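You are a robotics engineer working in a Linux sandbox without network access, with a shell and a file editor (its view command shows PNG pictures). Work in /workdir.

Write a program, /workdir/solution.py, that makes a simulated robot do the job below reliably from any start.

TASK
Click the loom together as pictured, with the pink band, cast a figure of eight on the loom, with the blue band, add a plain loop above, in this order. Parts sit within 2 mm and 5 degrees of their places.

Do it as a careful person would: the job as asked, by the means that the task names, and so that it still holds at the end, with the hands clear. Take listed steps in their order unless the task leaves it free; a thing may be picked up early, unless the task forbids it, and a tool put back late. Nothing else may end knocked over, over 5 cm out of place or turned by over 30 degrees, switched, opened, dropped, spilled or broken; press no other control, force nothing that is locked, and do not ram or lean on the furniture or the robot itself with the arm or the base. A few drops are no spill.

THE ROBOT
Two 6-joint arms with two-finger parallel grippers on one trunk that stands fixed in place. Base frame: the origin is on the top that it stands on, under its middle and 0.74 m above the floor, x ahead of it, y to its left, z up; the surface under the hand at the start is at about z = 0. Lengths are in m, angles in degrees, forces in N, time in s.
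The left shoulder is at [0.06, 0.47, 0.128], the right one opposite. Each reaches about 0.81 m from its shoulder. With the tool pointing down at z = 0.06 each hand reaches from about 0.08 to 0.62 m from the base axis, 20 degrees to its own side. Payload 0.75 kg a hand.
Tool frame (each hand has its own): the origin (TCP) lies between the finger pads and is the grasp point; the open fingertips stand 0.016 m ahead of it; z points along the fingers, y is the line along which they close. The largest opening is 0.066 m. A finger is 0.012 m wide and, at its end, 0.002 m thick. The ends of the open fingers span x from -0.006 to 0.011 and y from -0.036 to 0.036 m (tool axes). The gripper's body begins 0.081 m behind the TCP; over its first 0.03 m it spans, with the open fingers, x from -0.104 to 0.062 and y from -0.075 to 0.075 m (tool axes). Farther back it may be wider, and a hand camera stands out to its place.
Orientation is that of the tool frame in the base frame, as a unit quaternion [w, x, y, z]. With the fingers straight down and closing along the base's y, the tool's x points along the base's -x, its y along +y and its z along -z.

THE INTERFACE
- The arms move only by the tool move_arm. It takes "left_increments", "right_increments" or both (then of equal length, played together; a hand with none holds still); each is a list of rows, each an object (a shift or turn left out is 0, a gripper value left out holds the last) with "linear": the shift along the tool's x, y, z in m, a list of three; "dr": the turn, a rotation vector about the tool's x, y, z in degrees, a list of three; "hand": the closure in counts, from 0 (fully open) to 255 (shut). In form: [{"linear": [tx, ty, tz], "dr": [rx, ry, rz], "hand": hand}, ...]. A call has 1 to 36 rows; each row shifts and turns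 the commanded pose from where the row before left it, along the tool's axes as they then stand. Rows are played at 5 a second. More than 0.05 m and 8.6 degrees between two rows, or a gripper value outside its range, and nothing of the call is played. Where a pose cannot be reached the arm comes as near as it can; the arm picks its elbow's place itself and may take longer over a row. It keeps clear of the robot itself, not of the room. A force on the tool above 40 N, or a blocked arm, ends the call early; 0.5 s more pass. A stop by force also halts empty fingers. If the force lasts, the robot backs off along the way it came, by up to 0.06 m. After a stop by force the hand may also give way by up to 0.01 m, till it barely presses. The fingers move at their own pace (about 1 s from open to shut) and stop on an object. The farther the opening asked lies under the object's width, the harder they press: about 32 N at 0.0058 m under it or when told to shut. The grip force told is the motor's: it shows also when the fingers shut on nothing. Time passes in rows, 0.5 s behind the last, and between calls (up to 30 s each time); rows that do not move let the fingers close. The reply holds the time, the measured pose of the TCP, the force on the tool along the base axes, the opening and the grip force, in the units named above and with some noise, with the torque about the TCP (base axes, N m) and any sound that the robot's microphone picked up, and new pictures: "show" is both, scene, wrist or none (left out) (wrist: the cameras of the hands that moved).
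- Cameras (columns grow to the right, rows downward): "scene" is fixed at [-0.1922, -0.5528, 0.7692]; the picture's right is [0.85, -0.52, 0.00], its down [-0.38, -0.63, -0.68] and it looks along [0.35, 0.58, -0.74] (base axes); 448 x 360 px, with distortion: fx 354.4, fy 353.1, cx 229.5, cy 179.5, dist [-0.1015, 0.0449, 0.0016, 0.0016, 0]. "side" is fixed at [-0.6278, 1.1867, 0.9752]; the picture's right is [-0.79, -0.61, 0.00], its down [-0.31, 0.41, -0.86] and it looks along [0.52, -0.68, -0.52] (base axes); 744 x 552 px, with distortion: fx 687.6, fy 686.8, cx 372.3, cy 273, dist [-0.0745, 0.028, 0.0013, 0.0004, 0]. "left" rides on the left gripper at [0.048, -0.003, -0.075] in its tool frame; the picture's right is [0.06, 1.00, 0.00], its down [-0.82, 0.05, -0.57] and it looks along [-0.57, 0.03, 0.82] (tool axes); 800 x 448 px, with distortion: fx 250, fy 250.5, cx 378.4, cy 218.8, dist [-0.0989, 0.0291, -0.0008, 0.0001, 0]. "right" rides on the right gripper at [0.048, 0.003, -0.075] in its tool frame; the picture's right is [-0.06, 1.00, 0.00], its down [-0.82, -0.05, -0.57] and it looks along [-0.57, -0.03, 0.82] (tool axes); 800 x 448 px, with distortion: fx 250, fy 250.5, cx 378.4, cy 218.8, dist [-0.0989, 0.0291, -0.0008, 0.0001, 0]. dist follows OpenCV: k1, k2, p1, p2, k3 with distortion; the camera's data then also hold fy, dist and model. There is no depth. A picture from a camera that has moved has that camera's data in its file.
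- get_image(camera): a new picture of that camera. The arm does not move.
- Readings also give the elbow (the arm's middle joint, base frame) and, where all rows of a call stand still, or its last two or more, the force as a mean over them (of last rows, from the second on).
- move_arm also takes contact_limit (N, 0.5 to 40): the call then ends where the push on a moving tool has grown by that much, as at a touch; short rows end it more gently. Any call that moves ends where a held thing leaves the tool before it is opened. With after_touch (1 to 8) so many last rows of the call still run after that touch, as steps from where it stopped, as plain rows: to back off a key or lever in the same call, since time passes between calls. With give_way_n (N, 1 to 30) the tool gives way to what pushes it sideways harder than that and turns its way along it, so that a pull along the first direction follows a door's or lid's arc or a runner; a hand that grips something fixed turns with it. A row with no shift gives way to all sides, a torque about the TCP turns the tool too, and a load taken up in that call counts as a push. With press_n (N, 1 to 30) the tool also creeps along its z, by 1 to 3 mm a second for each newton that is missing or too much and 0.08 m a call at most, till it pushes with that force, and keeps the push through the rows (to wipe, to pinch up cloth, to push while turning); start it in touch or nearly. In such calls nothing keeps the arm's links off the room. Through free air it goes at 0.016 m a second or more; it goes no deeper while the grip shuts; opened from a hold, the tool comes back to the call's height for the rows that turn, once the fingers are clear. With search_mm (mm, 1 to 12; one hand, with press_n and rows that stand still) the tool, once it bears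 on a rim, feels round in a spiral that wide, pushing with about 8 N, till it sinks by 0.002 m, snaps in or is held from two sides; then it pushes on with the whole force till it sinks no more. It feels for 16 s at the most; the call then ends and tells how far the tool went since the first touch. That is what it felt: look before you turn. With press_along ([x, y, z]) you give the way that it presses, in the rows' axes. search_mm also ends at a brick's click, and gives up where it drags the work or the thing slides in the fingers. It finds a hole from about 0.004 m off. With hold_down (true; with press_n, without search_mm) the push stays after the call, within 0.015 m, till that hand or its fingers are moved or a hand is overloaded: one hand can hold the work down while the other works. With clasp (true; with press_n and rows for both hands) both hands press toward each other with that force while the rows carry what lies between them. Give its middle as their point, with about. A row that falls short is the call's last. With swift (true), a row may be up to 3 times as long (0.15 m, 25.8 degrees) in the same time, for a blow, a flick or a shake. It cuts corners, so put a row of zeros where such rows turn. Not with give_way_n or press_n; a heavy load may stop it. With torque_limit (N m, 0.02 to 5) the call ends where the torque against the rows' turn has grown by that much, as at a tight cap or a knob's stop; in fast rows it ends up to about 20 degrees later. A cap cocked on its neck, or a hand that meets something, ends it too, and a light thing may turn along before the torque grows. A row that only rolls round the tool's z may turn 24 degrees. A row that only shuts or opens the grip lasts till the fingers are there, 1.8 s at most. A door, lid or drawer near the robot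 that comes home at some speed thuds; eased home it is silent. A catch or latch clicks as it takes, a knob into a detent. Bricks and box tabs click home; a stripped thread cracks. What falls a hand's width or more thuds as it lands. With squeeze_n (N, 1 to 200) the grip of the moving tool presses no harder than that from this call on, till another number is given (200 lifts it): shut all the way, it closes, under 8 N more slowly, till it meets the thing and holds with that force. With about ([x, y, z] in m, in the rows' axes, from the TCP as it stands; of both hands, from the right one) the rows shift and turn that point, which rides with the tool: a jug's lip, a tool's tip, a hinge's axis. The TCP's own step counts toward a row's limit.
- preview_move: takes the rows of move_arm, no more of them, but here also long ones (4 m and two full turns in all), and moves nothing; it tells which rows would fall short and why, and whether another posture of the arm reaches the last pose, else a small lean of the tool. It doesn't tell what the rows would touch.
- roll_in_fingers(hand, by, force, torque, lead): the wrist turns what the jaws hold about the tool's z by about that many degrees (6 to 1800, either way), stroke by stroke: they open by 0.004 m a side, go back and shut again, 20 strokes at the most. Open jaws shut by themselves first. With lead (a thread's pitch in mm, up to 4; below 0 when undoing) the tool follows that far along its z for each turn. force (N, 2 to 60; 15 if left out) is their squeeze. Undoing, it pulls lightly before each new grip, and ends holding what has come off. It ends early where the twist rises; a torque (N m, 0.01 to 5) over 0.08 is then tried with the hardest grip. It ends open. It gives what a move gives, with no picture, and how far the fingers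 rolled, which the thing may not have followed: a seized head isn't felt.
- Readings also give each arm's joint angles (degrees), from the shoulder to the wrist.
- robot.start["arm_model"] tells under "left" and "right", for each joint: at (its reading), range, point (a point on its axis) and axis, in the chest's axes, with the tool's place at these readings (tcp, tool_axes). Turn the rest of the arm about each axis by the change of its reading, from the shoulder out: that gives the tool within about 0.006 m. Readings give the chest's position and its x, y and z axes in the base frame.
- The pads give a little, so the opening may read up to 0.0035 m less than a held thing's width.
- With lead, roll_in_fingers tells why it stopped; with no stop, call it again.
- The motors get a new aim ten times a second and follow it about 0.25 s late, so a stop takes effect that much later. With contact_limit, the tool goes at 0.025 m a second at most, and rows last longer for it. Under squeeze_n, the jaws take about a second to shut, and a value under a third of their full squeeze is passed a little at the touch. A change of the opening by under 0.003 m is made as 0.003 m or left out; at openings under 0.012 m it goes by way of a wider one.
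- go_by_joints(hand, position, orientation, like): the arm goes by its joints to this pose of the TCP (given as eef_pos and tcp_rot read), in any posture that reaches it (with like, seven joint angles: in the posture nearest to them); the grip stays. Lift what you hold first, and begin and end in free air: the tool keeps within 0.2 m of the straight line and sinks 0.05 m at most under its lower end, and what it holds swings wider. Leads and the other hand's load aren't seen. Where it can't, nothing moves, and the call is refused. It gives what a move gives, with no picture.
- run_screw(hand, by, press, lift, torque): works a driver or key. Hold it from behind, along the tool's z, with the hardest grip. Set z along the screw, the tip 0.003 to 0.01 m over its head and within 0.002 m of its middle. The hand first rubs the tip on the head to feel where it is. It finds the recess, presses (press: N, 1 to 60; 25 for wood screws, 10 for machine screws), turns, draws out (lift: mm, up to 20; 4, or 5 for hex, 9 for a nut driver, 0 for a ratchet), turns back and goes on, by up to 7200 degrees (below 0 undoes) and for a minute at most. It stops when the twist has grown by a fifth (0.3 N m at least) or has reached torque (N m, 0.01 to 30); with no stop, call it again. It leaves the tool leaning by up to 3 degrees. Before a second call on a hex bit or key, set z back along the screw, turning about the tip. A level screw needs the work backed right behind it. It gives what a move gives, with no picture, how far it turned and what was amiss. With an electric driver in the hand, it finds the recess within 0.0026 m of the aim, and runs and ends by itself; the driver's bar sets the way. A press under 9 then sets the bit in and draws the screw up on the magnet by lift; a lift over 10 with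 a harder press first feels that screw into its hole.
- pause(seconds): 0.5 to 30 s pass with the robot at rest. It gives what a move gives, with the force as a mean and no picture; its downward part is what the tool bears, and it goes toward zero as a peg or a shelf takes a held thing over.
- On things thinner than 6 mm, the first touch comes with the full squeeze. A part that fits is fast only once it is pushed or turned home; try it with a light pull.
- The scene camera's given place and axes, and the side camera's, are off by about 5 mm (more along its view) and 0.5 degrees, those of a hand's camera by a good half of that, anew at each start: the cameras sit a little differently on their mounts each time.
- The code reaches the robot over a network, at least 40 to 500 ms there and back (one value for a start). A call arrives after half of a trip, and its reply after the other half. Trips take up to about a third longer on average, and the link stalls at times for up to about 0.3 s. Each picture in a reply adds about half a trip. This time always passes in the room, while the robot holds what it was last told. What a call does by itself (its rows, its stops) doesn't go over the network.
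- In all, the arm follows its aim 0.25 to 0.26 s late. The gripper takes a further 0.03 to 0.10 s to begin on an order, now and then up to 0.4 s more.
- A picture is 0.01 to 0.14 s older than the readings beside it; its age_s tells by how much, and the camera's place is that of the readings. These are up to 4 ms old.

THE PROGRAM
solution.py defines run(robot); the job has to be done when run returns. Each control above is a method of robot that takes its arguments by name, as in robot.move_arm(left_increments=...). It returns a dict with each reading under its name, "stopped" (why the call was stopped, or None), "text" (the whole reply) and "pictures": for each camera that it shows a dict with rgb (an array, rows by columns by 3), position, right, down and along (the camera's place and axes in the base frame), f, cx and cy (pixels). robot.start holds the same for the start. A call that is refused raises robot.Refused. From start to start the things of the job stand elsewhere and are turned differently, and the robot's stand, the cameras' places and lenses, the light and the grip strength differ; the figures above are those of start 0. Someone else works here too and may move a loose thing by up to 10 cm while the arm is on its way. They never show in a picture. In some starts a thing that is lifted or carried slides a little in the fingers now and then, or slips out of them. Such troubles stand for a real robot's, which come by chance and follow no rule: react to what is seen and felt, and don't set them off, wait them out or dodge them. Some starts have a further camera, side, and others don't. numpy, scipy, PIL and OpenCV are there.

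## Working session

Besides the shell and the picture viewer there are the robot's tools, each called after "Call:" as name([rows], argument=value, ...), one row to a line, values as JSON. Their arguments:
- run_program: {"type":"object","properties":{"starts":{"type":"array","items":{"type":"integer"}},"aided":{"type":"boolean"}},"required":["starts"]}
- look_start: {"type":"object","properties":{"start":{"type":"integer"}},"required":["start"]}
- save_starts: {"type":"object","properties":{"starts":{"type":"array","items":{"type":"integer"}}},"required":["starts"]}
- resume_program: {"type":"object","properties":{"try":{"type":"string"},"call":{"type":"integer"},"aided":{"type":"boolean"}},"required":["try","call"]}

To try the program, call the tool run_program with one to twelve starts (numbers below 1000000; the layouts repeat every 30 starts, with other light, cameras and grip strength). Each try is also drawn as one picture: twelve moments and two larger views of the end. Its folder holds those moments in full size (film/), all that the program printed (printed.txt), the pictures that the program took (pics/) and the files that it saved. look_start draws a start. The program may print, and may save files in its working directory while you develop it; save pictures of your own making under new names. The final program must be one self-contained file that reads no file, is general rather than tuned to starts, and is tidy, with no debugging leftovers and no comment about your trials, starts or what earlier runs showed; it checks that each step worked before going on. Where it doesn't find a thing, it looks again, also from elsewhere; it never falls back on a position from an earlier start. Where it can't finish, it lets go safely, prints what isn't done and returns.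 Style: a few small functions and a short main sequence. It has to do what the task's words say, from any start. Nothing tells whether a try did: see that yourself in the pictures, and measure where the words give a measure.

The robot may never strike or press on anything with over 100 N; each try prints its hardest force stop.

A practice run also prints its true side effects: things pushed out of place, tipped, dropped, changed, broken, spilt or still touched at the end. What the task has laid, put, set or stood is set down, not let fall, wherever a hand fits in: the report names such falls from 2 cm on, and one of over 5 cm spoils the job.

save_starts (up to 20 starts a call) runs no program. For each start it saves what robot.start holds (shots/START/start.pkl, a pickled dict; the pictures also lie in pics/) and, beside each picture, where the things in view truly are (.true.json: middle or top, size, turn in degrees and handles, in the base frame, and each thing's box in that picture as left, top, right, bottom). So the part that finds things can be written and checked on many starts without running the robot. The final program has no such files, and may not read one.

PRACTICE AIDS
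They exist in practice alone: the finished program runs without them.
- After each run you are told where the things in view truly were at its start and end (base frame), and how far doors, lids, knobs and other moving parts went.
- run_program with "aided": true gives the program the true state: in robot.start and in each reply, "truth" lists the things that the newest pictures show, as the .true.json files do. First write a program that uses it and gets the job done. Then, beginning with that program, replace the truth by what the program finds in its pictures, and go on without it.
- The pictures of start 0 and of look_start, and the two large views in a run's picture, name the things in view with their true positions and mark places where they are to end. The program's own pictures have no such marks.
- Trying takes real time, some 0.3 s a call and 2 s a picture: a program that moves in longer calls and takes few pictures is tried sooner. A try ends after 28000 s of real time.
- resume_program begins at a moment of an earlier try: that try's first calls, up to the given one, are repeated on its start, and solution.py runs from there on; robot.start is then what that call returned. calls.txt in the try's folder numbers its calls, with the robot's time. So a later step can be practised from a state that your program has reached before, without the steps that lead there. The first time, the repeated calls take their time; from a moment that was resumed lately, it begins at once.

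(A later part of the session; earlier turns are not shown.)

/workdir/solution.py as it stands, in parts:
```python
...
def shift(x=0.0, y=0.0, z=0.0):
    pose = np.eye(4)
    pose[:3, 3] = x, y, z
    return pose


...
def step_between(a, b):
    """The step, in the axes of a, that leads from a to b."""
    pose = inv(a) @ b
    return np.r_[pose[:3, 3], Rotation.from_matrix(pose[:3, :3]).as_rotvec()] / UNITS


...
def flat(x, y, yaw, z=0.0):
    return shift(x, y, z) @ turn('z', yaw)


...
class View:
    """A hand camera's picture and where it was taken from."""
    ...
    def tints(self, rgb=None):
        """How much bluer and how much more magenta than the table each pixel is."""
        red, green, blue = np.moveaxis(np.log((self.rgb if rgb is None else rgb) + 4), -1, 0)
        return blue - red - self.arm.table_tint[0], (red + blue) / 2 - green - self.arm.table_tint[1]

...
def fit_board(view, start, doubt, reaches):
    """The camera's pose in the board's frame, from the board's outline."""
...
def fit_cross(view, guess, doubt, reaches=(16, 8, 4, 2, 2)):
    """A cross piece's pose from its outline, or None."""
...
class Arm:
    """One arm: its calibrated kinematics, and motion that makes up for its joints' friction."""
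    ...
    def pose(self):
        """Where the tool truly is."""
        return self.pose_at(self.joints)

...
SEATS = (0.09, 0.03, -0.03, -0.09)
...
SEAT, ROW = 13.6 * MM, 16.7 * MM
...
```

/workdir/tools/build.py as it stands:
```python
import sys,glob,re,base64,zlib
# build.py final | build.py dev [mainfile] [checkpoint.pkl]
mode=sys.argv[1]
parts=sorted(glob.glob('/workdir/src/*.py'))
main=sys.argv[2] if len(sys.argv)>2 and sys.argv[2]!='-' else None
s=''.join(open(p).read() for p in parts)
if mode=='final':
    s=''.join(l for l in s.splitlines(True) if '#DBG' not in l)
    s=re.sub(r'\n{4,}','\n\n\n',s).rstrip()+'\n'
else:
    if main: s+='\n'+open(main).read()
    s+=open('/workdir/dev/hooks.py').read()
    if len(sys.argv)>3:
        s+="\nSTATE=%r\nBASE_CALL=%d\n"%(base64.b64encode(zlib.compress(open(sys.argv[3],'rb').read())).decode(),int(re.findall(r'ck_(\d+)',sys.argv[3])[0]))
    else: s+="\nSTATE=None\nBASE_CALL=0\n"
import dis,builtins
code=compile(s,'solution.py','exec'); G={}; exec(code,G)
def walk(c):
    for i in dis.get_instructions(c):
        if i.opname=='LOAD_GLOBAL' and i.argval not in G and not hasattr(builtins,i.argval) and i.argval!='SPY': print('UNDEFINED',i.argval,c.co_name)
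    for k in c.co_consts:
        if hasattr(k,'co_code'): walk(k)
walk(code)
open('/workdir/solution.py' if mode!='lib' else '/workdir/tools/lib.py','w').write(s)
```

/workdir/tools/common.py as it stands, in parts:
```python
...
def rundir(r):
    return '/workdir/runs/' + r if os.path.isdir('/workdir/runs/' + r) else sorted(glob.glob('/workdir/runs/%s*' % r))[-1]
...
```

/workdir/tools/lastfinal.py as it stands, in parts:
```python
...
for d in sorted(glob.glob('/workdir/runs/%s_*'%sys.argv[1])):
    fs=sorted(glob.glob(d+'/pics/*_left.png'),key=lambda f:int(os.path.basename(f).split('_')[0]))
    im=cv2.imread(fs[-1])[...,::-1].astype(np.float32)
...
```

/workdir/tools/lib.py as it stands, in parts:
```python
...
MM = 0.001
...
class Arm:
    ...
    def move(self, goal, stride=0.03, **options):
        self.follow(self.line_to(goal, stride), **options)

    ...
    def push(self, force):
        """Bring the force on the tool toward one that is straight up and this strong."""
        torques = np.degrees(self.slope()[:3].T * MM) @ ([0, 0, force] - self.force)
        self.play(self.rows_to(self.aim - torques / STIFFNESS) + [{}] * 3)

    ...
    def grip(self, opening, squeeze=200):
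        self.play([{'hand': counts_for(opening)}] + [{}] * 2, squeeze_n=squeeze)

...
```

View /workdir/v/a.png

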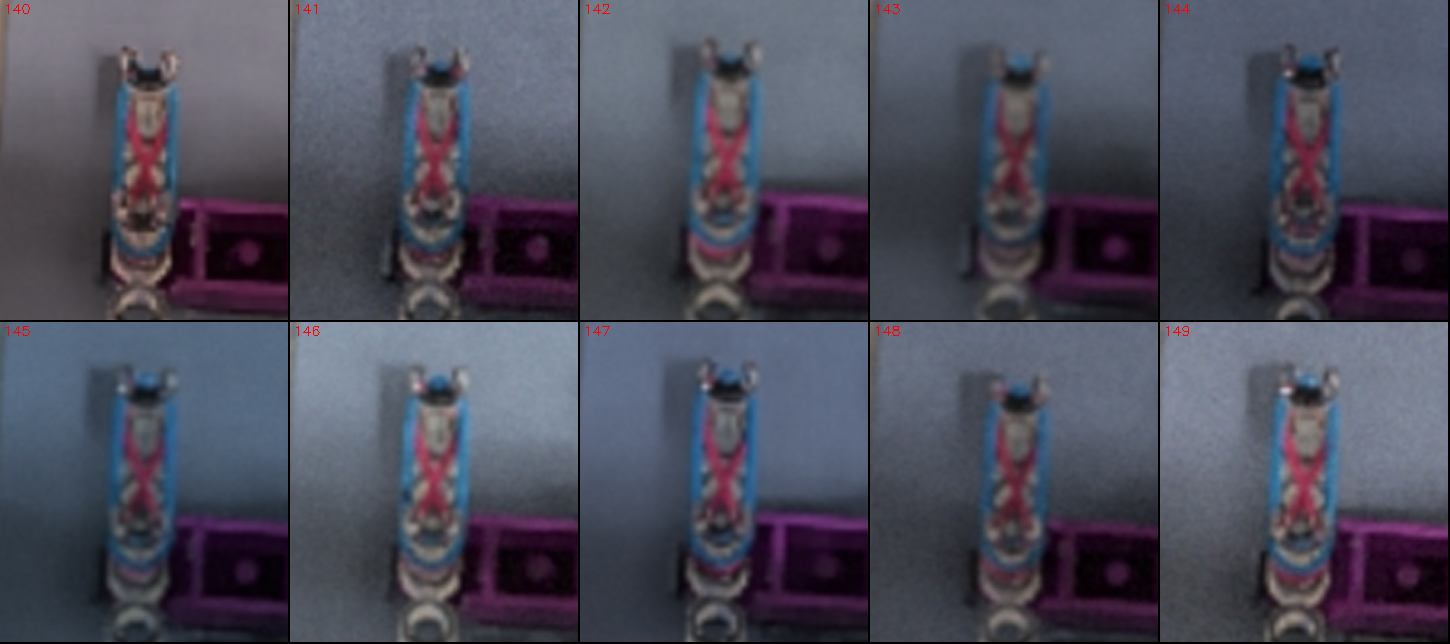

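```bash
cd /workdir; cat src/50_handling.py
```

```text
# ---------------------------------------------------------------- planning

def over(tool):
    """The pose from which a part is looked at before it is gripped."""
    return shift(z=0.03) @ tool @ shift(-0.01)


def can_hold(scene, arm, grip, pose, bend):
    """Whether the hand fits round a part at this pose and can come and go, with its elbow bent at least so far."""
    tool = pose @ grip.pose
    if not (arm.solve(tool)[2] > bend and all(scene.allows(arm, place) for place in (tool, over(tool)))):
        return False
    fingers = carry(tool, finger_points(grip.opening))
    return bool((scene.height_at(fingers) <= np.maximum(fingers[:, 2], 0)).all())


def holds(scene, part, pose, bend):
    return ((arm, grip) for grip in part.grips(pose) for arm in scene.arms if can_hold(scene, arm, grip, pose, bend))


def free_places(scene, hull, start, toward):
    """Level frames in which a hull is on the open table, those on the way from a point toward a pose first."""
    room = ndimage.distance_transform_edt(scene.table & (scene.heights == 0)) * MAP_STEP
    spots = MAP[::8, ::8][(room > 0.02)[::8, ::8] & (norm(MAP[::8, ::8], axis=-1) > 0.1)]
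    spots = spots[np.argsort(norm(spots - start, axis=1) + 1.5 * norm(spots - toward[:3, 3], axis=1))][:500]
    yaws = sorted(range(0, 360, 30), key=lambda yaw: abs(wrap(yaw - yaw_of(toward))))
    places = (flat(x, y, yaw) for (x, y, _), yaw in product(spots, yaws))
    return (place for place in places if on_map(room, carry(place, hull)).min() > 0.015)


def plan(scene, part, seats, bend):
    """How many moves take the part to one of these seats, and the first move's arm, grip and goal; or None."""
    def permitted(arm, grip, pose):
        return scene.permits(arm, [over(pose @ grip.pose), pose @ grip.pose])

    def places(rest):
        return (place @ rest for place in free_places(scene, carry(rest, part.hull), part.middle, seats[0]))

    def moves(options, goals):
        return ((arm, grip, goal) for goal in goals for arm, grip in options
                if (goal @ grip.pose)[2, 2] < -0.57 and can_hold(scene, arm, grip, goal, later))

    def finishes(pose, bend):
        return (end for end in ends if upright(pose) and can_hold(scene, *end[:2], pose, bend))

    scene.map_parts(without=part)
    later = max(bend, 35) + 2
    ends = [(arm, grip, seat) for seat, grip, arm in product(seats, part.home_grips, scene.arms)
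            if scene.allows(arm, over(seat @ grip.pose)) and arm.solve(seat @ grip.pose)[2] > 45]
    ends.sort(key=lambda end: -ease(end[0], end[2] @ end[1].pose))
    for arm, grip, seat in finishes(part.pose, bend):
        if permitted(arm, grip, part.pose) and permitted(arm, grip, seat):
            return 1, (arm, grip, seat)
    ends = [end for end in ends if permitted(*end)]
    first = list(islice((hold for hold in holds(scene, part, part.pose, bend) if permitted(*hold, part.pose)), 6))
    if not first:
        return None
    stands = list(islice((place for place in places(np.eye(4)) if any(finishes(place, later))), 300))
    for move in islice(moves(first, stands), 20):
        if permitted(*move):
            return 2, move
    for rest in sorted(part.rests, key=upright, reverse=True) if stands else []:
        for move in islice(moves(first, places(rest)), 300):
            second = list(islice(holds(scene, part, move[2], later), 6))
            if any(moves(second, stands[::3])) and permitted(*move):
                return 3, move
    return None


def ease(arm, tool):
    """How comfortable a pose is: the arm not stretched and the wrist not wound up."""
    joints = arm.solve(tool)
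    return min(joints[2], 70) - abs(joints[5]) / 30


def choose_move(scene, kind, seats):
    """The loose part of a kind that is fewest moves from these seats, their number and the first of them; or None.

    A part that has fallen on the board comes first.
    """
    loose = [part for part in scene.loose if isinstance(part, kind)]
    for parts, bend in product(([part for part in loose if part.raised], loose), (45, 35, 20)):
        plans = []
        for part in parts:
            found = plan(scene, part, seats, bend)
            plans += [(part, *found)] if found else []
            if found and found[0] == 1:
                break
        if plans:
            return min(plans, key=lambda entry: entry[1])
    return None


# ---------------------------------------------------------------- handling

def rise(arm, height=0.03):
    goal = arm.lifted(arm.pose, height)
    for _ in range(3):
        if arm.pose[2, 3] < goal[2, 3] - 0.005:
            arm.move(goal, stride=0.012)


def descend(arm, tool):
    """Bring the open fingers down to a pose from over it."""
    arm.move(shift(z=0.014) @ tool)
    arm.settle(shift(z=0.014) @ tool, 1.5, 3.0, 3)
    for _ in range(3):
        arm.move(shift(z=0.006) @ tool, stride=0.004)
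        n = len(TRACE)  #DBG
        arm.land(tool, 0.7)
        miss = (arm.pose - tool)[:3, 3] / MM
        say('  down', sum(t[0] == 'land' for t in TRACE[n:]), miss, step_between(tool, arm.pose)[3:], arm.force)  #DBG
        if -1.5 < miss[2] < 2.5 and norm(miss[:2]) < 1.5:
            break
    arm.relax()


def locate(scene, arm, part, grip):
    """Bring the hand over a part and find its pose again; where it shows faintly from there, look across it."""
    scene.travel(arm, over(part.pose @ grip.pose), opening=grip.opening)
    pose = part.fit(arm.look(), part.pose, part.doubt())
    say('  located', VIEWS[-1].name, VIEWS[-1].count, None if pose is None else step_between(part.pose, pose))  #DBG
    if pose is not None:
        return pose
    scene.map_parts()
    views = scene.views_across(flat(*part.middle[:2], yaw_of(part.pose)), 0.165, part.hull[:, :2].max(0) / MM + 8, arm)
    poses = [pose for pose in (part.fit(view, part.pose, part.doubt()) for view in views) if pose is not None]
    say('  across', [(v.name, float(v.count)) for v in views], [step_between(part.pose, pose)[:3] for pose in poses])  #DBG
    if not poses:
        raise Trouble('a %s was not where it had been' % part.name)
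    pose = poses[0] @ nudge(step_between(poses[0], poses[-1]) / 2)
    scene.make_way(arm)
    scene.map_parts(without=part)
    scene.travel(arm, over(pose @ grip.pose), opening=grip.opening)
    return pose


def pick(scene, arm, part, grip):
    """Grip a part and lift it; gives its pose in the tool's frame."""
    part.pose = locate(scene, arm, part, grip)
    descend(arm, part.pose @ grip.pose)
    arm.grip(0, grip.squeeze)
    say('  gripped', arm.width, step_between(part.pose @ grip.pose, arm.pose), arm.force)  #DBG
    if abs(arm.width - grip.width) > 0.0035:
        let_go(arm, grip.opening)
        raise Trouble('a %s was missed' % part.name)
    held = inv(arm.pose) @ part.pose
    held[1, 3] = inv(grip.pose)[1, 3]
    arm.load = carry(held, part.hull)
    rise(arm, 0.025)
    return held


def let_go(arm, opening):
    arm.grip(opening)
    arm.load = NOTHING
    rise(arm)


def measure_held(part, grip, view, held, doubt):
    """The pose in the tool's frame of the part in the fingers, where it may have slid; None if it hardly shows."""
    if view.width < grip.width - 0.004:
        raise Trouble('a %s slipped from the fingers' % part.name)
    for spread in (1, 4):
        pose = part.fit(view, view.arm.pose @ held, np.multiply(doubt, spread))
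        say('  in hand', view.name, view.count, None if pose is None else step_between(view.arm.pose @ held, pose), view.arm.width)  #DBG
        if pose is not None:
            return inv(view.arm.pose) @ pose
    return None


def set_down(arm, tool, opening):
    """Lower the hand onto a pose from over it, till its load rests on the table, and let go there."""
    arm.move(shift(z=0.007) @ tool, stride=0.008)
    arm.land(tool, 1.5, 2 * MM)
    say('  put', step_between(tool, arm.pose), arm.force)  #DBG
    if (arm.pose - tool)[2, 3] > 0.008 and arm.force[2] < TOUCH:
        raise Trouble('the %s arm did not get down to the table' % arm.side)
    miss = (arm.pose - tool)[:2, 3]
    arm.relax()
    let_go(arm, opening)
    return miss


def put_down(scene, arm, part, grip, held, goal):
    """Set the held part down on the table, where it is taken up in another way."""
    scene.travel(arm, shift(z=0.025) @ goal @ inv(held))
    seen = measure_held(part, grip, arm.look(), held, [1.0, 1.0, 1.0, 2, 2, 2])
    tool = goal @ inv(held if seen is None else seen)
    part.pose = shift(*set_down(arm, tool, grip.opening)) @ goal


def set_aside(scene, arm):
    """Set the hand's load down on the nearest open table, at the slant that it has."""
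    slanted = turn('z', -yaw_of(arm.pose)) @ shift(*-arm.pose[:3, 3]) @ arm.pose
    hull = carry(slanted, np.r_[arm.load, finger_points(arm.width + 0.012)[:54]])
    for place in free_places(scene, hull, arm.pose[:3, 3], arm.pose):
        tool = shift(z=-hull[:, 2].min()) @ place @ slanted
        if scene.allows(arm, tool, margin=4) and arm.solve(tool)[2] > 45 and scene.permits(arm, [tool]):
            scene.travel(arm, shift(z=0.025) @ tool)
            return set_down(arm, tool, arm.width + 0.012)
    raise Trouble('there is no room on the table')


def empty_hand(scene, arm):
    """Lift the hand clear and put down whatever it still holds, which may slip on the way."""
    for _ in range(4):
        with suppress(Trouble):
            rise(arm, 0.025)
            if len(arm.load) and arm.width > 0.0003:
                set_aside(scene, arm)
            arm.load = NOTHING
            return


def sight_board(scene, arm):
    """A picture, with the arm's calibration touched up so that it shows the board in its place."""
    view = arm.look()
    seen, _, count = fit_board(view, inv(scene.board) @ view.pose, [1.0] * 3 + [0.1] * 3, (8, 4, 3))
    if count > 60:
        arm.tweak = scene.board @ seen @ inv(view.pose) @ arm.tweak
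        say('  tweak', count, (scene.board @ seen - view.pose)[:3, 3] / MM)  #DBG
        view.pose = scene.board @ seen
    return view


def press(arm, floor):
    """Push ever harder until something snaps in; give up if the tool stays high over its floor or slides past it.

    A light push is kept at the end, so that the hand cannot pull the part out again.
    """
    with suppress(Trouble):
        for force in range(7, 38, 3):
            if arm.snapped or force > 13 and not -2 * MM < (arm.pose - floor)[2, 3] < 3 * MM:
                break
            arm.push(force)
            say('  push', force, (arm.pose - floor)[:3, 3] / MM, arm.force, arm.snapped)  #DBG
        for _ in range(2):
            arm.push(arm.force[2] / 2 + 1.5)
        say('  eased', (arm.pose - floor)[:3, 3] / MM, arm.force)  #DBG


def insert(scene, arm, part, grip, held, seat):
    """Line the held part up with its seat, lower it in and push, until it has snapped in or is down in it."""
    scene.travel(arm, shift(z=0.03) @ seat @ inv(held))
    for x, y in ((0, 0), (0, 0), (0, 0), (0.8, 0), (-0.8, 0), (0, 0.7), (0, -0.7), (0, 0)):
        arm.move(shift(z=part.lead_in + 0.006) @ seat @ inv(held), stride=0.008)
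        view = sight_board(scene, arm)
        held = measure_held(part, grip, view, held, [2, 0.7, 0.6, 0.5, 1, 1.5])
        if held is None:
            raise Trouble('a %s shifted in the fingers' % part.name)
        if part.backwards(view, arm.pose @ held):
            raise Backwards('a %s is the wrong way round' % part.name)
        aim = seat @ shift(x * MM, y * MM)
        n = len(TRACE)  #DBG
        arm.land(shift(z=part.lead_in) @ aim @ inv(held), 0.4, part.lead_in)
        say('  landed', sum(t[0] == 'land' for t in TRACE[n:]), step_between(seat, arm.pose @ held), arm.force)  #DBG
        if arm.snapped or norm(step_between(aim, arm.pose @ held)[:2]) < part.play:
            press(arm, aim @ inv(held))
            if arm.snapped or (arm.pose @ held - seat)[2, 3] < 1.5 * MM:
                return
    raise Trouble('a %s did not go into its seat' % part.name)


def thumb_in(arm, part):
    """Press a part that lies in its seat home with the fingertips, which stand aslant on its rims."""
    floors = [part.pose @ shift(*part.crown) @ reach_down(0, yaw) for yaw in (45, 135, 225, 315)]
    floor = min(floors, key=lambda pose: norm(arm.solve(pose) - arm.joints))
    arm.grip(part.crown_width)
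    descend(arm, shift(z=1.5 * MM) @ floor)
    press(arm, floor)
    rise(arm, 0.02)


def click_in(scene, arm, part, grip, held, seat):
    """Put the held part in its seat, anew if need be; it is in once it was heard to snap and is not seen elsewhere."""
    for _ in range(3):
        insert(scene, arm, part, grip, held, seat)
        let_go(arm, grip.opening)
        pose = part.fit(sight_board(scene, arm), seat, [1, 1, 1, 0.5, 0.5, 1])
        say('  seated', arm.snapped, VIEWS[-1].name, VIEWS[-1].count, None if pose is None else step_between(seat, pose))  #DBG
        part.pose, miss = seat, 0 if pose is None else norm(step_between(seat, pose)[:2])
        if not arm.snapped and pose is not None and miss < 1.5:
            thumb_in(arm, part)
        if arm.snapped and miss < 3:
            scene.loose.remove(part)
            scene.seated.append(part)
            return
        held = pick(scene, arm, part, grip)
    raise Trouble('a %s did not snap in' % part.name)


def recover(scene, arm, part, grip, trouble):
    """After a move has failed: note where, put down what the hand holds and find the part again."""
    scene.failed.append((arm, arm.pose))
    carried = len(arm.load)
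    empty_hand(scene, arm)
    held = arm.pose @ inv(grip.pose) @ turn('z', 180 * isinstance(trouble, Backwards))
    scene.loose.remove(part)
    scene.map_parts()
    search(scene, type(part), flat(*held[:2, 3], yaw_of(held)) if carried else part.pose)


def advance(scene, part, count, move):
    """Make the first of so many moves that take a part to its seat; tells whether it is in."""
    arm, grip, goal = move
    say(part.name, count, arm.side, part.pose[:2, 3] / MM, '->', goal[:2, 3] / MM, np.round(yaw_of(goal)), 'tilt', np.round(np.degrees(np.arccos(-(part.pose @ grip.pose)[2, 2]))), 'J3', arm.solve(part.pose @ grip.pose)[2].round(), SPY.n + BASE_CALL)  #DBG
    try:
        scene.map_parts()
        scene.make_way(arm)
        scene.map_parts(without=part)
        (click_in if count == 1 else put_down)(scene, arm, part, grip, pick(scene, arm, part, grip), goal)
    except Trouble as trouble:
        trouble_seen(scene, arm, trouble)  #DBG
        recover(scene, arm, part, grip, trouble)
    scene.map_parts()
    if part not in scene.seated: checkpoint(scene, 'put down')  #DBG
    return part in scene.seated


def fill_seat(scene, kind, seat):
    """Click a part of a kind into a seat; with none in reach, look for them all anew."""
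    seats = [scene.board @ seat @ turn('z', yaw) for yaw in kind.ways]
    for _ in range(14):
        choice = choose_move(scene, kind, seats)
        if choice is None:
            say('NO PLAN', [p.middle / MM for p in scene.loose if isinstance(p, kind)]); checkpoint(scene, 'no plan')  #DBG
            loose = [part for part in scene.loose if isinstance(part, kind)]
            scene.loose, scene.failed = [part for part in scene.loose if part not in loose], []
            scene.map_parts()
            search(scene, kind, loose[0].pose if loose else scene.board @ kind.rests[0])
            choice = choose_move(scene, kind, seats)
        if choice is None:
            raise Trouble('no %s is within reach' % kind.name)
        if advance(scene, *choice):
            return
    raise Trouble('no %s could be brought to its seat' % kind.name)
```

```bash
cd /workdir; ls runs/077_start142/pics | grep png | sort -n | sed 's/_left.png/L/; s/_right.png/R/' | tr '\n' ' '; echo; sed -n 1,178p src/20_view.py | grep -n "^def \|^class \|    def "; grep -n "^def \|^class \|    def " src/25_parts.py; ls tools; cat tools/common.py | head -60
```

```text
000L 000R 000_scene.png 000_side.png 012L 018L 022L 027L 031L 035L 044R 049R 053R 058R 062R 066R 075L 080L 085L 090L 094L 099L 104L 108L 118R 122R 127R 131R 136R 140R 145R 149R 159L 165L 170L 176L 182L 187L 193L 199L 209R 222R 243R 250R 270R 287R 292R 319R 337R 343R 349R 354R 360R 366R 372R 387R 407R 459L 474L 487L 503L 515L 550L 566L 588R 603R 618R 649L 662L 680L 692L 704L 723L 740L 756L 774R 789R 806R 811R 815R 831R 841L 859L 871L 875L 877L 885R 889R 904R 913L 921L 938L 941L 944L 946L 
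9:class View:
12:    def __init__(self, arm, picture):
21:    def rgb(self):
24:    def project(self, points, pose=None):
35:    def on_plane(self, pixels, height):
42:    def tints(self, rgb=None):
48:    def free(self):
62:    def grain(self):
70:    def sparkle(self):
78:def sample(image, pixels):
84:def find_edges(view, pose, points, tangents, outward, reach, judge):
104:def fit_camera(view, start, hinge, doubt, reaches, outline, judge):
109:    def posed(step):
132:def fit_fingers(view, start):
142:    def judge(colours):
154:def fit_board(view, start, doubt, reaches):
156:    def outline(pose):
171:    def judge(colours):
5:def mirrored(corners):
10:def circle(x, radius, z, count=12):
23:def silhouette(view, pose, solids):
40:def purple(colours):
46:def fit_cross(view, guess, doubt, reaches=(16, 8, 4, 2, 2)):
48:    def judge(colours):
58:def painted(view, pose, solids):
66:def purple_patches(view, known):
75:def spot_crosses(view, patches, height):
95:def bar_edges(eye):
116:def edge_match(view, pose, edges, steps, blur=0.9):
129:def peg_contrast(view, pose):
139:def fit_bar(views, guess, doubt, span=60):
144:    def match(pose, steps, blur=0.9):
162:def gap_ahead(view, pose):
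167:    def likeness(way, along, aside):
181:def spot_combs(detail, known, step):
band.py
bands.py
barset.py
base0.py
bt.py
build.py
bz.py
calls.py
clr.py
common.py
dbg.txt
dirdata.py
dirdata63.py
dirshow.py
dirtest.py
dirtest2.py
dirtest3.py
dirtest4.py
dirtest5.py
dirtest6.py
ed.py
edit1.py
finalviews.py
grid.py
hmap.py
kin.py
last.py
lastfinal.py
lib.py
mont.py
moves.py
show.py
sum.py
survey.py
t1.py
t10.py
t100.py
t101.py
t102.py
t103.py
t104.py
t105.py
t106.py
t107.py
t11.py
t12.py
t13.py
t14.py
t15.py
t16.py
t17.py
t18.py
t19.py
t2.py
t20.py
t21.py
t22.py
t23.py
t24.py
t25.py
t26.py
t27.py
t28.py
t29.py
t3.py
t30.py
t31.py
t32.py
t33.py
t34.py
t35.py
t36.py
t37.py
t38.py
t39.py
t4.py
t40.py
t41.py
t42.py
t43.py
t44.py
t45.py
t46.py
t47.py
t48.py
t49.py
t5.py
t50.py
t51.py
t52.py
t53.py
t54.py
t55.py
t56.py
t57.py
t58.py
t59.py
t6.py
t60.py
t61.py
t62.py
t63.py
t64.py
t65.py
t66.py
t67.py
t68.py
t69.py
t7.py
t70.py
t71.py
t72.py
t73.py
t74.py
t75.py
t76.py
t77.py
t78.py
t8.py
t80.py
t81.py
t82.py
t83.py
t84.py
t85.py
t86.py
t87.py
t88.py
t89.py
t9.py
t90.py
t91.py
t92.py
t93.py
t94.py
t95.py
t96.py
t97.py
t98.py
t99.py
truth.py
vis0.py
import sys, pickle, glob, json, os
sys.path.insert(0, '/workdir/tools')
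import numpy as np, cv2
import lib
from lib import *
np.set_printoptions(precision=2, suppress=True, linewidth=200)
def rundir(r):
    return '/workdir/runs/' + r if os.path.isdir('/workdir/runs/' + r) else sorted(glob.glob('/workdir/runs/%s*' % r))[-1]
def loadrun(r):
    d = rundir(r)
    log = pickle.load(open(d + '/log.pkl', 'rb'))
    pics = {s[0]: [f for f in sorted(glob.glob(d + '/pics/*_%s.png' % s), key=lambda f: int(os.path.basename(f).split('_')[0])) if not os.path.basename(f).startswith('000_')] for s in ('left', 'right')}
    for k in pics:
        n = sum(st['name'][0] == k for st in log['views'])
        if log['views'] and len(pics[k]) > n and log.get('resumed', True): pics[k] = pics[k][len(pics[k]) - max([int(st['name'][1:]) for st in log['views'] if st['name'][0] == k] or [0]):]
    views = {}
    for st in log['views']:
        v = View.__new__(View); v.__dict__.update(st)
        a = Arm.__new__(Arm); a.__dict__.update(st['arm']); v.arm = a
        v.file = pics[v.name[0]][int(v.name[1:]) - 1]
        v.picture = cv2.imread(v.file)[..., ::-1].copy()
        views[v.name] = v
    return log, views
def loadck(r, n=None):
    d = rundir(r)
    fs = sorted(glob.glob(d + '/ck_*.pkl'), key=lambda f: int(f.split('_')[-1][:-4]))
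    st = pickle.load(open(fs[-1] if n is None else (d + '/ck_%d.pkl' % n if n > 20 else fs[n]), 'rb'))
    sc = Scene.__new__(Scene); sc.loose = []; sc.seated = []; sc.__dict__.update(unpack(st['rest']) if 'fixed' in st['rest'] else st['rest']); sc.arms = []
    for x in st['arms']:
        a = Arm.__new__(Arm); a.__dict__.update(x); sc.arms.append(a)
    sc.__dict__.setdefault('failed', []); sc.middle = sc.board[1, 3]
    return sc
def ortho(v, frame, x0, x1, y0, y1, z, res, pose=None):
    X, Y = np.meshgrid(np.arange(x1, x0, -res), np.arange(y1, y0, -res), indexing='ij')
    uv = np.float32(v.project(carry(frame, np.stack([X, Y, X * 0 + z], -1)), pose))
    return cv2.remap(v.rgb, uv[..., 0], uv[..., 1], cv2.INTER_CUBIC)
def save(name, im):
    cv2.imwrite('/workdir/v/' + name + '.png', np.clip(im, 0, 255).astype(np.uint8)[..., ::-1] if im.ndim == 3 else np.clip(im, 0, 255).astype(np.uint8))
def tile(ims, n, labels=None):
    ims = [np.ascontiguousarray(np.clip(i if i.ndim == 3 else np.dstack([i] * 3), 0, 255).astype(np.uint8)) for i in ims]
    if labels is not None:
        for i, l in zip(ims, labels): cv2.putText(i, str(l), (3, 13), 0, 0.45, (255, 0, 0), 1)
    H = max(i.shape[0] for i in ims) + 2; W = max(i.shape[1] for i in ims) + 2
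    ims = [cv2.copyMakeBorder(i, 0, H - i.shape[0], 0, W - i.shape[1], 0) for i in ims]
    while len(ims) % n: ims.append(ims[0] * 0)
    return np.vstack([np.hstack(ims[i:i + n]) for i in range(0, len(ims), n)])
def crop(v, centre, half, scale, pts=None, pose=None, rot=True):
    """crop round a 3D point (or pixel), enlarged, with 3D points drawn"""
    c = v.project(np.array(centre, float), pose) if len(centre) == 3 else np.array(centre, float)
    hx, hy = (half, half) if np.isscalar(half) else half
    M = np.array([[scale, 0, (hx - c[0]) * scale], [0, scale, (hy - c[1]) * scale]], float)
    im = np.clip(cv2.warpAffine(v.rgb, M, (int(2 * hx * scale), int(2 * hy * scale)), flags=cv2.INTER_CUBIC), 0, 255).astype(np.uint8)
    if pts is not None:
        for p in v.project(np.array(pts, float), pose):
            q = M @ np.r_[p, 1]; cv2.circle(im, (int(round(q[0] * 16)), int(round(q[1] * 16))), 16, (0, 255, 0), -1, cv2.LINE_AA, 4)
    return np.ascontiguousarray(im[::-1, ::-1]) if rot else im
def recal(r):
    """re-run the calibration of a run offline; gives scene and views sharing its arms"""
    log, V = loadrun(r); sc = loadck(r, 0)
    for a in sc.arms:
```

```bash
cd /workdir; sed -n 9,76p src/20_view.py; sed -n 154,178p src/20_view.py; sed -n 40,57p src/25_parts.py; sed -n '/^class Cross/,/^class Bar/p' src/45_search.py
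```

```text
class View:
    """A hand camera's picture and where it was taken from."""

    def __init__(self, arm, picture):
        self.arm, self.joints, self.width = arm, arm.joints.copy(), arm.width
        self.picture = picture['rgb']
        self.matrix = np.array([[picture['f'], 0, picture['cx']],
                                [0, picture.get('fy', picture['f']), picture['cy']], [0, 0, 1]])
        self.dist = np.array(picture.get('dist', np.zeros(5)), float)
        self.pose = arm.pose @ arm.mount

    @property
    def rgb(self):
        return np.float32(self.picture)

    def project(self, points, pose=None):
        local = carry(inv(self.pose if pose is None else pose), points)
        depth = np.maximum(local[..., 2], 1e-3)
        x, y = np.clip(local[..., 0] / depth, -3, 3), np.clip(local[..., 1] / depth, -3, 3)
        k1, k2, p1, p2, k3 = self.dist
        r = x * x + y * y
        gain = 1 + r * (k1 + r * (k2 + r * k3))
        bent = np.stack([x * gain + 2 * p1 * x * y + p2 * (r + 2 * x * x),
                         y * gain + p1 * (r + 2 * y * y) + 2 * p2 * x * y], -1)
        return bent * self.matrix[[0, 1], [0, 1]] + self.matrix[:2, 2]

    def on_plane(self, pixels, height):
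        """Where the rays through these pixels meet a level plane."""
        rays = cv2.undistortPointsIter(np.array(pixels, float).reshape(-1, 1, 2), self.matrix, self.dist,
                                       None, None, (cv2.TERM_CRITERIA_COUNT, 30, 0)).reshape(-1, 2)
        rays = np.c_[rays, np.ones(len(rays))] @ self.pose[:3, :3].T
        return self.pose[:3, 3] + rays * (height - self.pose[2, 3]) / np.minimum(rays[:, 2:], -1e-3)

    def tints(self, rgb=None):
        """How much bluer and how much more magenta than the table each pixel is."""
        red, green, blue = np.moveaxis(np.log((self.rgb if rgb is None else rgb) + 4), -1, 0)
        return blue - red - self.arm.table_tint[0], (red + blue) / 2 - green - self.arm.table_tint[1]

    @cached_property
    def free(self):
        """The pixels that the hand's own fingers do not cover."""
        rows, columns = self.picture.shape[:2]
        hidden = np.zeros((rows, columns), np.uint8)
        (tip, outer, _), (heel, inner, _) = FINGER_EDGES
        for side in (-1, 1):
            points = (np.array([inner, heel, tip * [0.8, 0, 1.05], outer]) + [0, self.width / 2, 0]) * [1, side, 1]
            a, b, c, d = self.project(points, self.arm.mount)
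            border = columns * (side > 0)
            outline = [a + (a - b) * 3, a, b, c, d, [border, d[1] - 15], [border, 2 * rows]]
            cv2.fillPoly(hidden, [np.int32(outline)], 1)
        return np.float32(1 - cv2.dilate(hidden, np.ones((7, 7), np.uint8)))

    @cached_property
    def grain(self):
        """Each pixel's edge as a vector at twice the angle of its normal, longer (up to 1) the clearer it is."""
        down, right = np.gradient(cv2.GaussianBlur(np.log(self.rgb.mean(-1) + 8), (0, 0), 0.65))
        power = down ** 2 + right ** 2
        gain = cv2.erode(self.free, np.ones((3, 3))) / (power + 6 * np.median(power) + 1e-9)
        return np.float32(np.dstack([right ** 2 - down ** 2, 2 * right * down]) * gain[..., None])

    @cached_property
    def sparkle(self):
        """Fine detail, which gives a clear bar away on the plain table."""
        grey = cv2.GaussianBlur(self.rgb.mean(-1), (0, 0), 0.7)
        plain = np.float32(cv2.medianBlur(np.uint8(grey), 7))
        detail = abs(grey - plain)
        return cv2.GaussianBlur(np.clip(20 * (detail - 2 * np.median(detail) - 0.5) / (plain + 20), 0, 1), (0, 0), 1)

def fit_board(view, start, doubt, reaches):
    """The camera's pose in the board's frame, from the board's outline."""
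    def outline(pose):
        points, tangents, outward = [], [], []
        for axis, (across, along) in enumerate((np.eye(3)[:2], np.eye(3)[1::-1])):
            spots = np.arange(4 * MM - BOARD_HALF[1 - axis], BOARD_HALF[1 - axis] - 3 * MM, 2 * MM)
            spots = spots[abs(spots) > 15 * MM * axis]
            for side in (-1, 1):
                slant = np.arctan2(BOARD_HALF[axis] - side * pose[axis, 3], pose[2, 3] - BOARD_TOP)
                inset, drop = BOARD_ROUNDING * (1 - np.array([np.cos(slant), np.sin(slant)]))
                inset, height = (inset, BOARD_TOP - drop) if slant > 0 else (0.7 * MM, 0.5 * MM)
                edge = side * across * (BOARD_HALF[axis] - inset) + [0, 0, height]
                points += list(edge + spots[:, None] * along)
                tangents += [along] * len(spots)
                outward += [side * across] * len(spots)
        return np.array(points), np.array(tangents), np.array(outward)

    def judge(colours):
        blue, magenta = view.tints(colours)
        light = colours.mean(-1)
        plain = abs(magenta) < 0.2
        return blue, (blue > 0.28) & plain & (light > 30), (blue < 0.14) & plain & (light > 50)

    return fit_camera(view, start, start, doubt, reaches, outline, judge)

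def purple(colours):
    """How purple colours are: about 0.4 to 1 on a cross piece and 0 beside it."""
    red, green, blue = np.moveaxis(colours, -1, 0)
    return (np.minimum(red, blue) - green) / (colours.max(-1) + 10)


def fit_cross(view, guess, doubt, reaches=(16, 8, 4, 2, 2)):
    """A cross piece's pose from its outline, or None."""
    def judge(colours):
        red, green, blue = np.moveaxis(colours, -1, 0)
        return ((red + blue) / 2 - green) / 60, purple(colours) > 0.2, purple(colours) < 0.12

    camera, _, count = fit_camera(view, inv(guess) @ view.pose, np.eye(4), doubt, reaches,
                                  lambda pose: silhouette(view, pose, CROSS_SOLIDS), judge)
    view.count = count  #DBG
    return view.pose @ inv(camera) if count > 40 else None


class Cross(Part):
    name, clear = 'cross piece', False
    hull = mirrored([(x, 7, z) for x in (10, 21) for z in (0, 8.8)])
    rests = [shift(z=height * MM) @ turn('x', roll) @ shift(z=-4.4 * MM)
             for roll, height in ((0, 4.4), (90, 7), (-90, 7), (180, 4.4))]
    home_grips = [Grip(shift(z=5.5 * MM) @ reach_down(0, yaw), 0.026, 0.013, 200) for yaw in (0, 180)]
    # Leaning, by its sides or its studs.
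    spare_grips = [Grip(shift(z=z * MM) @ reach_down(lean, yaw + way), opening, width, 15) for z, way, opening, width
                   in ((1.5, 0, 0.024, 0.013), (1.5, 90, 0.05, 0.04), (6.5, 0, 0.024, 0.013))
                   for lean in (0, 30, -30) for yaw in (0, 180)]
    # By its tabs, at a slant that lets it be tipped over.
    spare_grips += [Grip(round_cross(roll + yaw / 30, depth) @ reach_down(0, yaw), 0.052, 0.04, 15)
                    for depth, rolls in ((4.5, (45, -45)), (1.5, (135, -135))) for roll in rolls for yaw in (90, -90)]
    # By its top and underside, as it lies on a side.
    spare_grips += [Grip(round_cross(roll, 3) @ reach_down(lean, yaw), 0.022, 0.008, 15)
                    for roll in (90, -90) for lean in (0, 30, -30) for yaw in (0, 180)]
    lead_in, play, ways = 3 * MM, 0.9, (0, 180)
    crown, crown_width = (0, 0, 8.85 * MM), 0.016

    @staticmethod
    def fit(view, guess, doubt):
        return fit_cross(view, guess, doubt)

    @staticmethod
    def spot(scene, views):
        """Level frames where these pictures hint at a piece, those seen from nearest first."""
        known = [part.pose for part in scene.parts(Cross)]
        hints = [(norm((view.pose - place)[:3, 3]), place) for view in views
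                 for place in spot_crosses(view, purple_patches(view, known), 4 * MM)]
        hints.sort(key=lambda hint: hint[0])
        return [place for _, place in hints if on_map(scene.fixed, place[None, :3, 3]) < 0.03]

    @staticmethod
    def recognise(scene, views, place):
        """The pose of the piece that these pictures show near a place, on whichever face it lies; or None."""
        def distance(spot):
            return norm((spot - place)[:2, 3])

        def sights(floor):
            for view, patches in pictures:
                spots = sorted(spot_crosses(view, patches, floor + 4 * MM), key=distance)
                yield from ((view, patches, shift(z=-4 * MM) @ spot) for spot in spots[:1] if distance(spot) < 0.045)

        def scored(view, patches, pose):
            if pose is None:
                return 0, None
            model = painted(view, pose, CROSS_SOLIDS) & (patches >= 0)
            seen = np.isin(patches, patches[model]) & (patches > 0)
            return (model & seen).sum() / max((model | seen).sum(), 1), pose

        def on_table(rest):
            for view, patches, spot in sights(0):
                pose = fit_cross(view, spot @ rest, [8, 8, 8, 2, 2, 2] + resting(rest, 0, 8))
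                if pose is not None:
                    pose = fit_cross(view, flat(*Cross(pose).middle[:2], yaw_of(pose)) @ rest, resting(rest, 5, 5))
                yield scored(view, patches, pose)

        def on_board(roll, start):
            pose = start @ round_cross(roll, 4.4)
            for view, patches, _ in perched * 3:
                pose = None if pose is None else fit_cross(view, pose, [2, 2, 2, 5, 5, 6])
                yield scored(view, patches, pose)

        pictures = [(view, purple_patches(view, [part.pose for part in scene.parts(Cross)])) for view in views]
        perched = list(sights(PERCH + 3 * MM)) if scene.near_board(place[:3, 3]) else []
        level = [list(on_table(rest)) for rest in Cross.rests]
        raised = [list(on_board(roll, spot))[-len(perched):]
                  for roll in (0, 20, -20, 90, -90, 180) for _, _, spot in perched]
        say('  recognise', [v.name for v, _, _ in sights(0)], [[round(float(c), 2) for c, _ in t] for t in level + raised])  #DBG
        return best_of(scene, Cross, level, raised, 0.76)


class Bar(Part):
```

```bash
cd /workdir; cp solution.py /tmp/sol_keep.py; python tools/build.py lib; cmp solution.py dev/final_076.py; cat > tools/heights.py <<'E'
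import sys
from common import *
def load(d, n, side, arm, width):
    j = json.load(open('%s/pics/%03d_%s.json' % (d, n, side))); v = View.__new__(View); v.arm = arm; v.width = width
    v.picture = cv2.imread('%s/pics/%03d_%s.png' % (d, n, side))[..., ::-1].copy()
    v.matrix = np.array([[j['f'], 0, j['cx']], [0, j['fy'], j['cy']], [0, 0, 1]]); v.dist = np.array(j['dist'], float)
    v.pose = shift(*j['position']); v.pose[:3, :3] = Rotation.from_matrix(np.c_[j['right'], j['down'], j['along']]).as_matrix()
    v.name = '%d%s' % (n, side[0]); return v
def views_of(run, bx, by, first=0, last=9999):
    d = rundir(run); board = flat(bx, by, 0)
    fs = sorted((int(os.path.basename(f).split('_')[0]), os.path.basename(f).split('_')[1][:-4]) for f in glob.glob(d + '/pics/*.png'))
    arms = {}
    for s, sg in (('left', 1), ('right', -1)):
        a = arms[s] = Arm.__new__(Arm); a.table_tint = np.zeros(2); a.side = s
        a.mount = shift(0.048, -0.003 * sg, -0.075); a.mount[:3, :3] = Rotation.from_matrix(np.c_[[0.06 * sg, 1, 0], [-0.82, 0.05 * sg, -0.57], [-0.57, 0.03 * sg, 0.82]]).as_matrix()
        own = [load(d, n, s, a, 0.066) for n, t in fs if t == s and n > 0][:6]
        a.table_tint = np.median(np.concatenate([np.reshape([t[:150:4, 200:600:4] for t in v.tints()], (2, -1)) for v in own], 1), 1)
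    for n, s in fs:
        if s not in arms or not first <= n <= last: continue
        v = load(d, n, s, arms[s], 0.026); cam = inv(board) @ v.pose
        for spread, reaches in ((15, (60, 35, 20, 10, 5, 3)), (5, (20, 10, 5, 3)), (2, (8, 4, 3))):
            cam, info, count = fit_board(v, cam, [spread] * 3 + [spread / 3] * 3, reaches)
        if count > 60: v.pose = board @ cam; v.nb = count; yield v, board
if __name__ == '__main__':
    for v, board in views_of(sys.argv[1], *map(float, sys.argv[2:4]), *map(int, sys.argv[4:6])):
        out = []
        for y in SEATS:
            seat = board @ flat(0, y, 0, SEAT); p = fit_cross(v, seat, [1, 1, 1, 1.5, 1.5, 1])
            out.append('%28s' % '-' if p is None else '%3d %5.1f%5.1f%5.1f |%4.0f%4.0f' % (v.count, *step_between(seat, p)[:5]))
        print('%5s %3d' % (v.name, v.nb), '   '.join(out))
E
cd tools; python heights.py 077_start142 0.235 -0.03 200 900
```

```text
 209r  91                            -                              -                              -                              -
 222r 138                            -                              -                              -                              -
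 243r 216 225  -0.6  0.3  1.8 |  -1   1                              -                              -                              -
 270r 190  64  -1.6 -6.8 -0.4 |  -0  -4                              -                              -                              -
 287r 224 193   0.1 -0.6  1.4 |   0   1   231  -0.1  0.1  0.7 |  -0   2                              -                              -
 292r  77                            -   173   3.1 -8.8 -1.4 |   2   3                              -                              -
 319r 192 118   0.6  1.2 -0.7 |   2   1   114   0.6  0.9 -1.7 |   1   0   164   0.3  0.1  7.0 |  -1  -1                              -
 337r 184 138   1.5 -4.2 -2.8 |   6  -3                              -                              -                              -
 387r 167  59   0.0  0.9  1.4 |  -0   1   118  -0.0  2.3 -0.7 |  -2   1   116   0.2  1.3 -0.9 |   1  -0   181  -0.0  1.1  6.7 |  -0  -1
 407r 175 109   0.1  1.1  1.8 |   1   1   152  -0.1  0.9  1.0 |  -5   2   193  -0.1  1.0  0.9 |   0   2   262  -0.3  1.4  1.4 |   2   2
 459l 139                            -                              -                              -                              -
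 503l 115 171  -0.5  0.8  0.1 |  -2  -0                              -    43   0.1  0.2 -1.1 |   2   0   130  -0.1 -0.8 -0.6 |   5   4
 515l 112                            -                              -                              -   179  -2.2  3.9 -5.9 |  -6   2
 603r 128  72  -0.2  0.5  0.7 |  -0   2                              -                              -   181  -0.2  1.0 -1.6 |   1   0
 618r 145 120  -4.1 -5.1 -4.8 |   8  -0                              -                              -                              -
 662l  75 185   3.8 -0.1  3.3 |  -0   2    52   0.6 -2.0  1.8 |  -0  -1                              -                              -
 680l  84 111   0.3 -2.7  0.2 |  -0   0                              -                              -                              -
 692l  89                            -                              -   133  -0.7  2.6 -3.3 |  -2  -2   187  -1.6  0.9 -1.3 |   3  -3
 704l  75                            -                              -   143  -2.8  6.4 -5.7 |  -6  -0   173  -3.4  2.6 -2.5 |  -0  -1
 723l 130 159  -0.7  0.6  0.4 |  -2   2    86  -0.1 -0.2 -2.2 |   0  -2   221   0.1 -0.1 -1.1 |   2   0   207  -0.1 -0.9 -1.0 |   7  -3
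 806r 150 162   0.3  0.7  0.5 |   3  -0   177   0.1  0.4 -0.8 |  -3   1    96   0.1  0.3 -0.9 |  -0  -2   162  -0.5  0.2  0.1 |   3   3
 831r 301 161  -0.5  0.9  0.4 |   0  -1   152  -0.1  1.0 -0.7 |  -3  -1   194  -0.2  0.3 -0.9 |  -2   0   204  -0.6 -0.6 -0.1 |   1  -0
 841l 161                            -   128  -0.1  0.3 -1.2 |   1   2   157   0.4  0.2 -0.3 |   1  -0   106   0.7 -0.2  0.1 |  -4  -1
 859l 156                            -   120  -0.3  0.7 -2.1 |  -1   2   149   0.4 -0.1  0.1 |  -0   1   163   0.3  0.3 -0.1 |  -1  -2
 871l 148                            -   123   0.3 -0.0 -0.9 |  -0   1   162   0.4  0.2  0.0 |   1  -2   174   0.5  0.3  0.2 |  -1  -1
 875l 149                            -   119   0.1  0.2 -1.3 |   1   1   158   0.4 -0.0  0.8 |   1  -0   169   0.4  0.4  0.3 |  -2  -0
 877l 159                            -   129  -0.0  0.4 -1.4 |   2   1   158   0.5 -0.1  1.1 |   1   1   174   0.3  0.3  0.3 |  -2   1
```

```bash
cd /workdir; awk 'NR>=185 && NR<=275 {printf "%s:%.1f%s ", $1, $2-p, ($4=="preview_move"?"P":"")} {p=$2}' runs/077_start142/calls.txt; echo; head -3 runs/077_start142/calls.txt; python - <<'E'
import re
L=[l.split() for l in open('/workdir/runs/077_start142/calls.txt') if l[0].isdigit()]
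n=0;m={}
for c in L:
    if c[3]!='preview_move': n+=1
    m[n]=m.get(n,c[0])
print(len(L),n)
E
grep -h -B3 -A8 "heard" runs/063_start102/dbg.txt | head -40
```

```text
185:2.0 186:1.8 187:0.8 188:1.2 189:1.0 190:1.1 191:1.0 192:1.0 193:1.1 194:1.4 195:1.4 196:1.4 197:1.5 198:1.4 199:1.4 200:1.5 201:1.4 202:1.4 203:1.4 204:1.4 205:1.9 206:1.0 207:0.8 208:0.3P 209:0.1P 210:0.3P 211:3.8 212:1.8 213:0.8 214:1.2 215:1.0 216:1.1 217:1.6 218:1.0 219:1.1 220:1.0 221:1.0 222:1.7 223:1.0 224:1.0 225:0.9 226:1.4 227:1.8 228:0.2P 229:3.8 230:2.1 231:1.8 232:0.8 233:1.2 234:1.0 235:1.0 236:1.1 237:1.0 238:1.0 239:1.5 240:1.4 241:1.4 242:1.5 243:1.4 244:1.4 245:1.4 246:1.4 247:1.9 248:0.8 249:0.3P 250:0.1P 251:0.2P 252:2.2 253:0.9 254:1.1 255:1.6 256:1.1 257:1.0 258:1.0 259:1.1 260:1.0 261:1.0 262:1.6 263:1.1 264:1.0 265:1.6 266:1.1 267:1.0 268:1.0 269:1.1 270:1.0 271:1.0 272:1.0 273:0.9 274:1.4 275:1.8 
1 0.2 s preview_move
2 6.0 s move_arm
3 8.0 s move_arm
893 665
  push 7 [0.07 0.04 0.57] [-0.6   0.39  7.41] False
  push 10 [-0.1  -0.09  0.46] [ 0.17 -1.74 11.15] False
  push 13 [-0.1  -0.27  0.46] [-0.81  1.94 10.15] False
   [call 261 t=415.0] None ['heard: snap']
  push 16 [-0.15 -0.03 -0.42] [ 1.5  -1.34 11.85] True
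  eased [-0.09 -0.08 -0.46] [-0.82  1.07  5.64]
  tweak 142 [-0.14  0.29 -0.12]
  seated True l25 222 [-0.29  0.36  0.54  0.59  0.71  0.86]
  ck before cross piece 2 266
cross piece 1 right [ 112.   -132.45] -> [285.81   1.51] 0.0 tilt 0.0 J3 119.0 301
  located r19 208 [ 1.24 -1.42 -0.    0.    0.    0.24]
  down 3 [ 0.32 -0.61  0.14] [-0.32  0.    0.23] [ 1.9  4.1 -0.1]
--
  push 7 [0.07 0.07 0.87] [-2.26 -3.84  3.99] False
  push 10 [-0.02  0.07  0.78] [ 1.03  4.32 10.4 ] False
  push 13 [-0.02  0.07  0.68] [ 0.03  0.62 12.1 ] False
   [call 326 t=466.8] None ['heard: snap']
  push 16 [ 0.21  0.36 -0.45] [ 1.55  1.95 16.66] True
  eased [ 0.2   0.39 -0.53] [-0.25 -0.62  7.07]
  tweak 248 [ 0.07 -0.11  0.14]
  seated True r21 217 [-0.16  0.16  0.38 -0.73  0.8  -0.14]
  ck before cross piece 3 332
cross piece 1 right [ 187.14 -377.  ] -> [285.93 -58.49] 0.0 tilt 0.0 J3 156.0 334
  located r22 221 [ 0.09 -0.42  0.   -0.    0.   -0.07]
  down 5 [-0.61 -0.01 -0.52] [0.48 0.07 0.06] [-1.7 -2.1  1.4]
--
  push 13 [0.32 0.37 0.03] [ 0.88  0.87 10.85] False
  push 16 [0.32 0.38 0.12] [-0.05 -0.85  9.64] False
  push 19 [ 0.19  0.2  -0.  ] [ 1.07  2.57 13.62] False
   [call 364 t=516.8] None ['heard: snap']
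  push 22 [ 0.01  0.12 -0.78] [ 1.17  2.17 20.74] True
  eased [ 0.03 -0.02 -0.78] [-0.48  0.34 10.71]
  tweak 234 [-0.06 -0.04  0.5 ]
  seated True r24 226 [-0.24  0.28  0.37 -0.44  1.02 -0.22]
  ck before cross piece 4 369
cross piece 1 right [ 417.36 -204.36] -> [ 286.04 -118.49] 0.0 tilt 0.0 J3 93.0 371
  located r25 204 [ 0.17 -0.09 -0.   -0.    0.    0.33]
  down 4 [-1.14  0.2  -0.53] [0.06 0.52 0.07] [-2.4 -2.8  0.3]
--
  push 19 [-0.26  0.23  0.44] [-0.96 -0.66 15.  ] False
```

```bash
cd /workdir; cat > dev/m26.py <<'E'

def run(robot):
    first = robot.start
    print(first['text'].replace('\n', ' | ')[-420:])
    pics = {'right': robot.get_image(camera='right')['pictures']['right']}
    robot.start = dict(first, pictures=pics)
    arm = Arm(robot, 'right')
    def tell(what):
        o = robot.get_image(camera='right')
        c = [t for t in o['truth'] if 'cross' in str(t.get('name', t)) and abs(t['middle'][1] - 0.06) < 0.01 and abs(t['middle'][0] - 0.235) < 0.01]
        print(what, arm.pose[:3, 3] / MM, arm.force, arm.width, [l for l in arm.reply['text'].split('\n') if 'heard' in l], [{k: v for k, v in t.items() if k in ('middle', 'size', 'turn')} for t in c])
    tell('start')
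    for _ in range(2):
        arm.push(arm.force[2] / 2 + 1.5); tell('eased')
    arm.grip(0.026); tell('open')
    arm.move(shift(z=0.02) @ arm.pose, stride=0.012); tell('up')
E
python tools/build.py dev dev/m26.py
```

```text
(no output)
```

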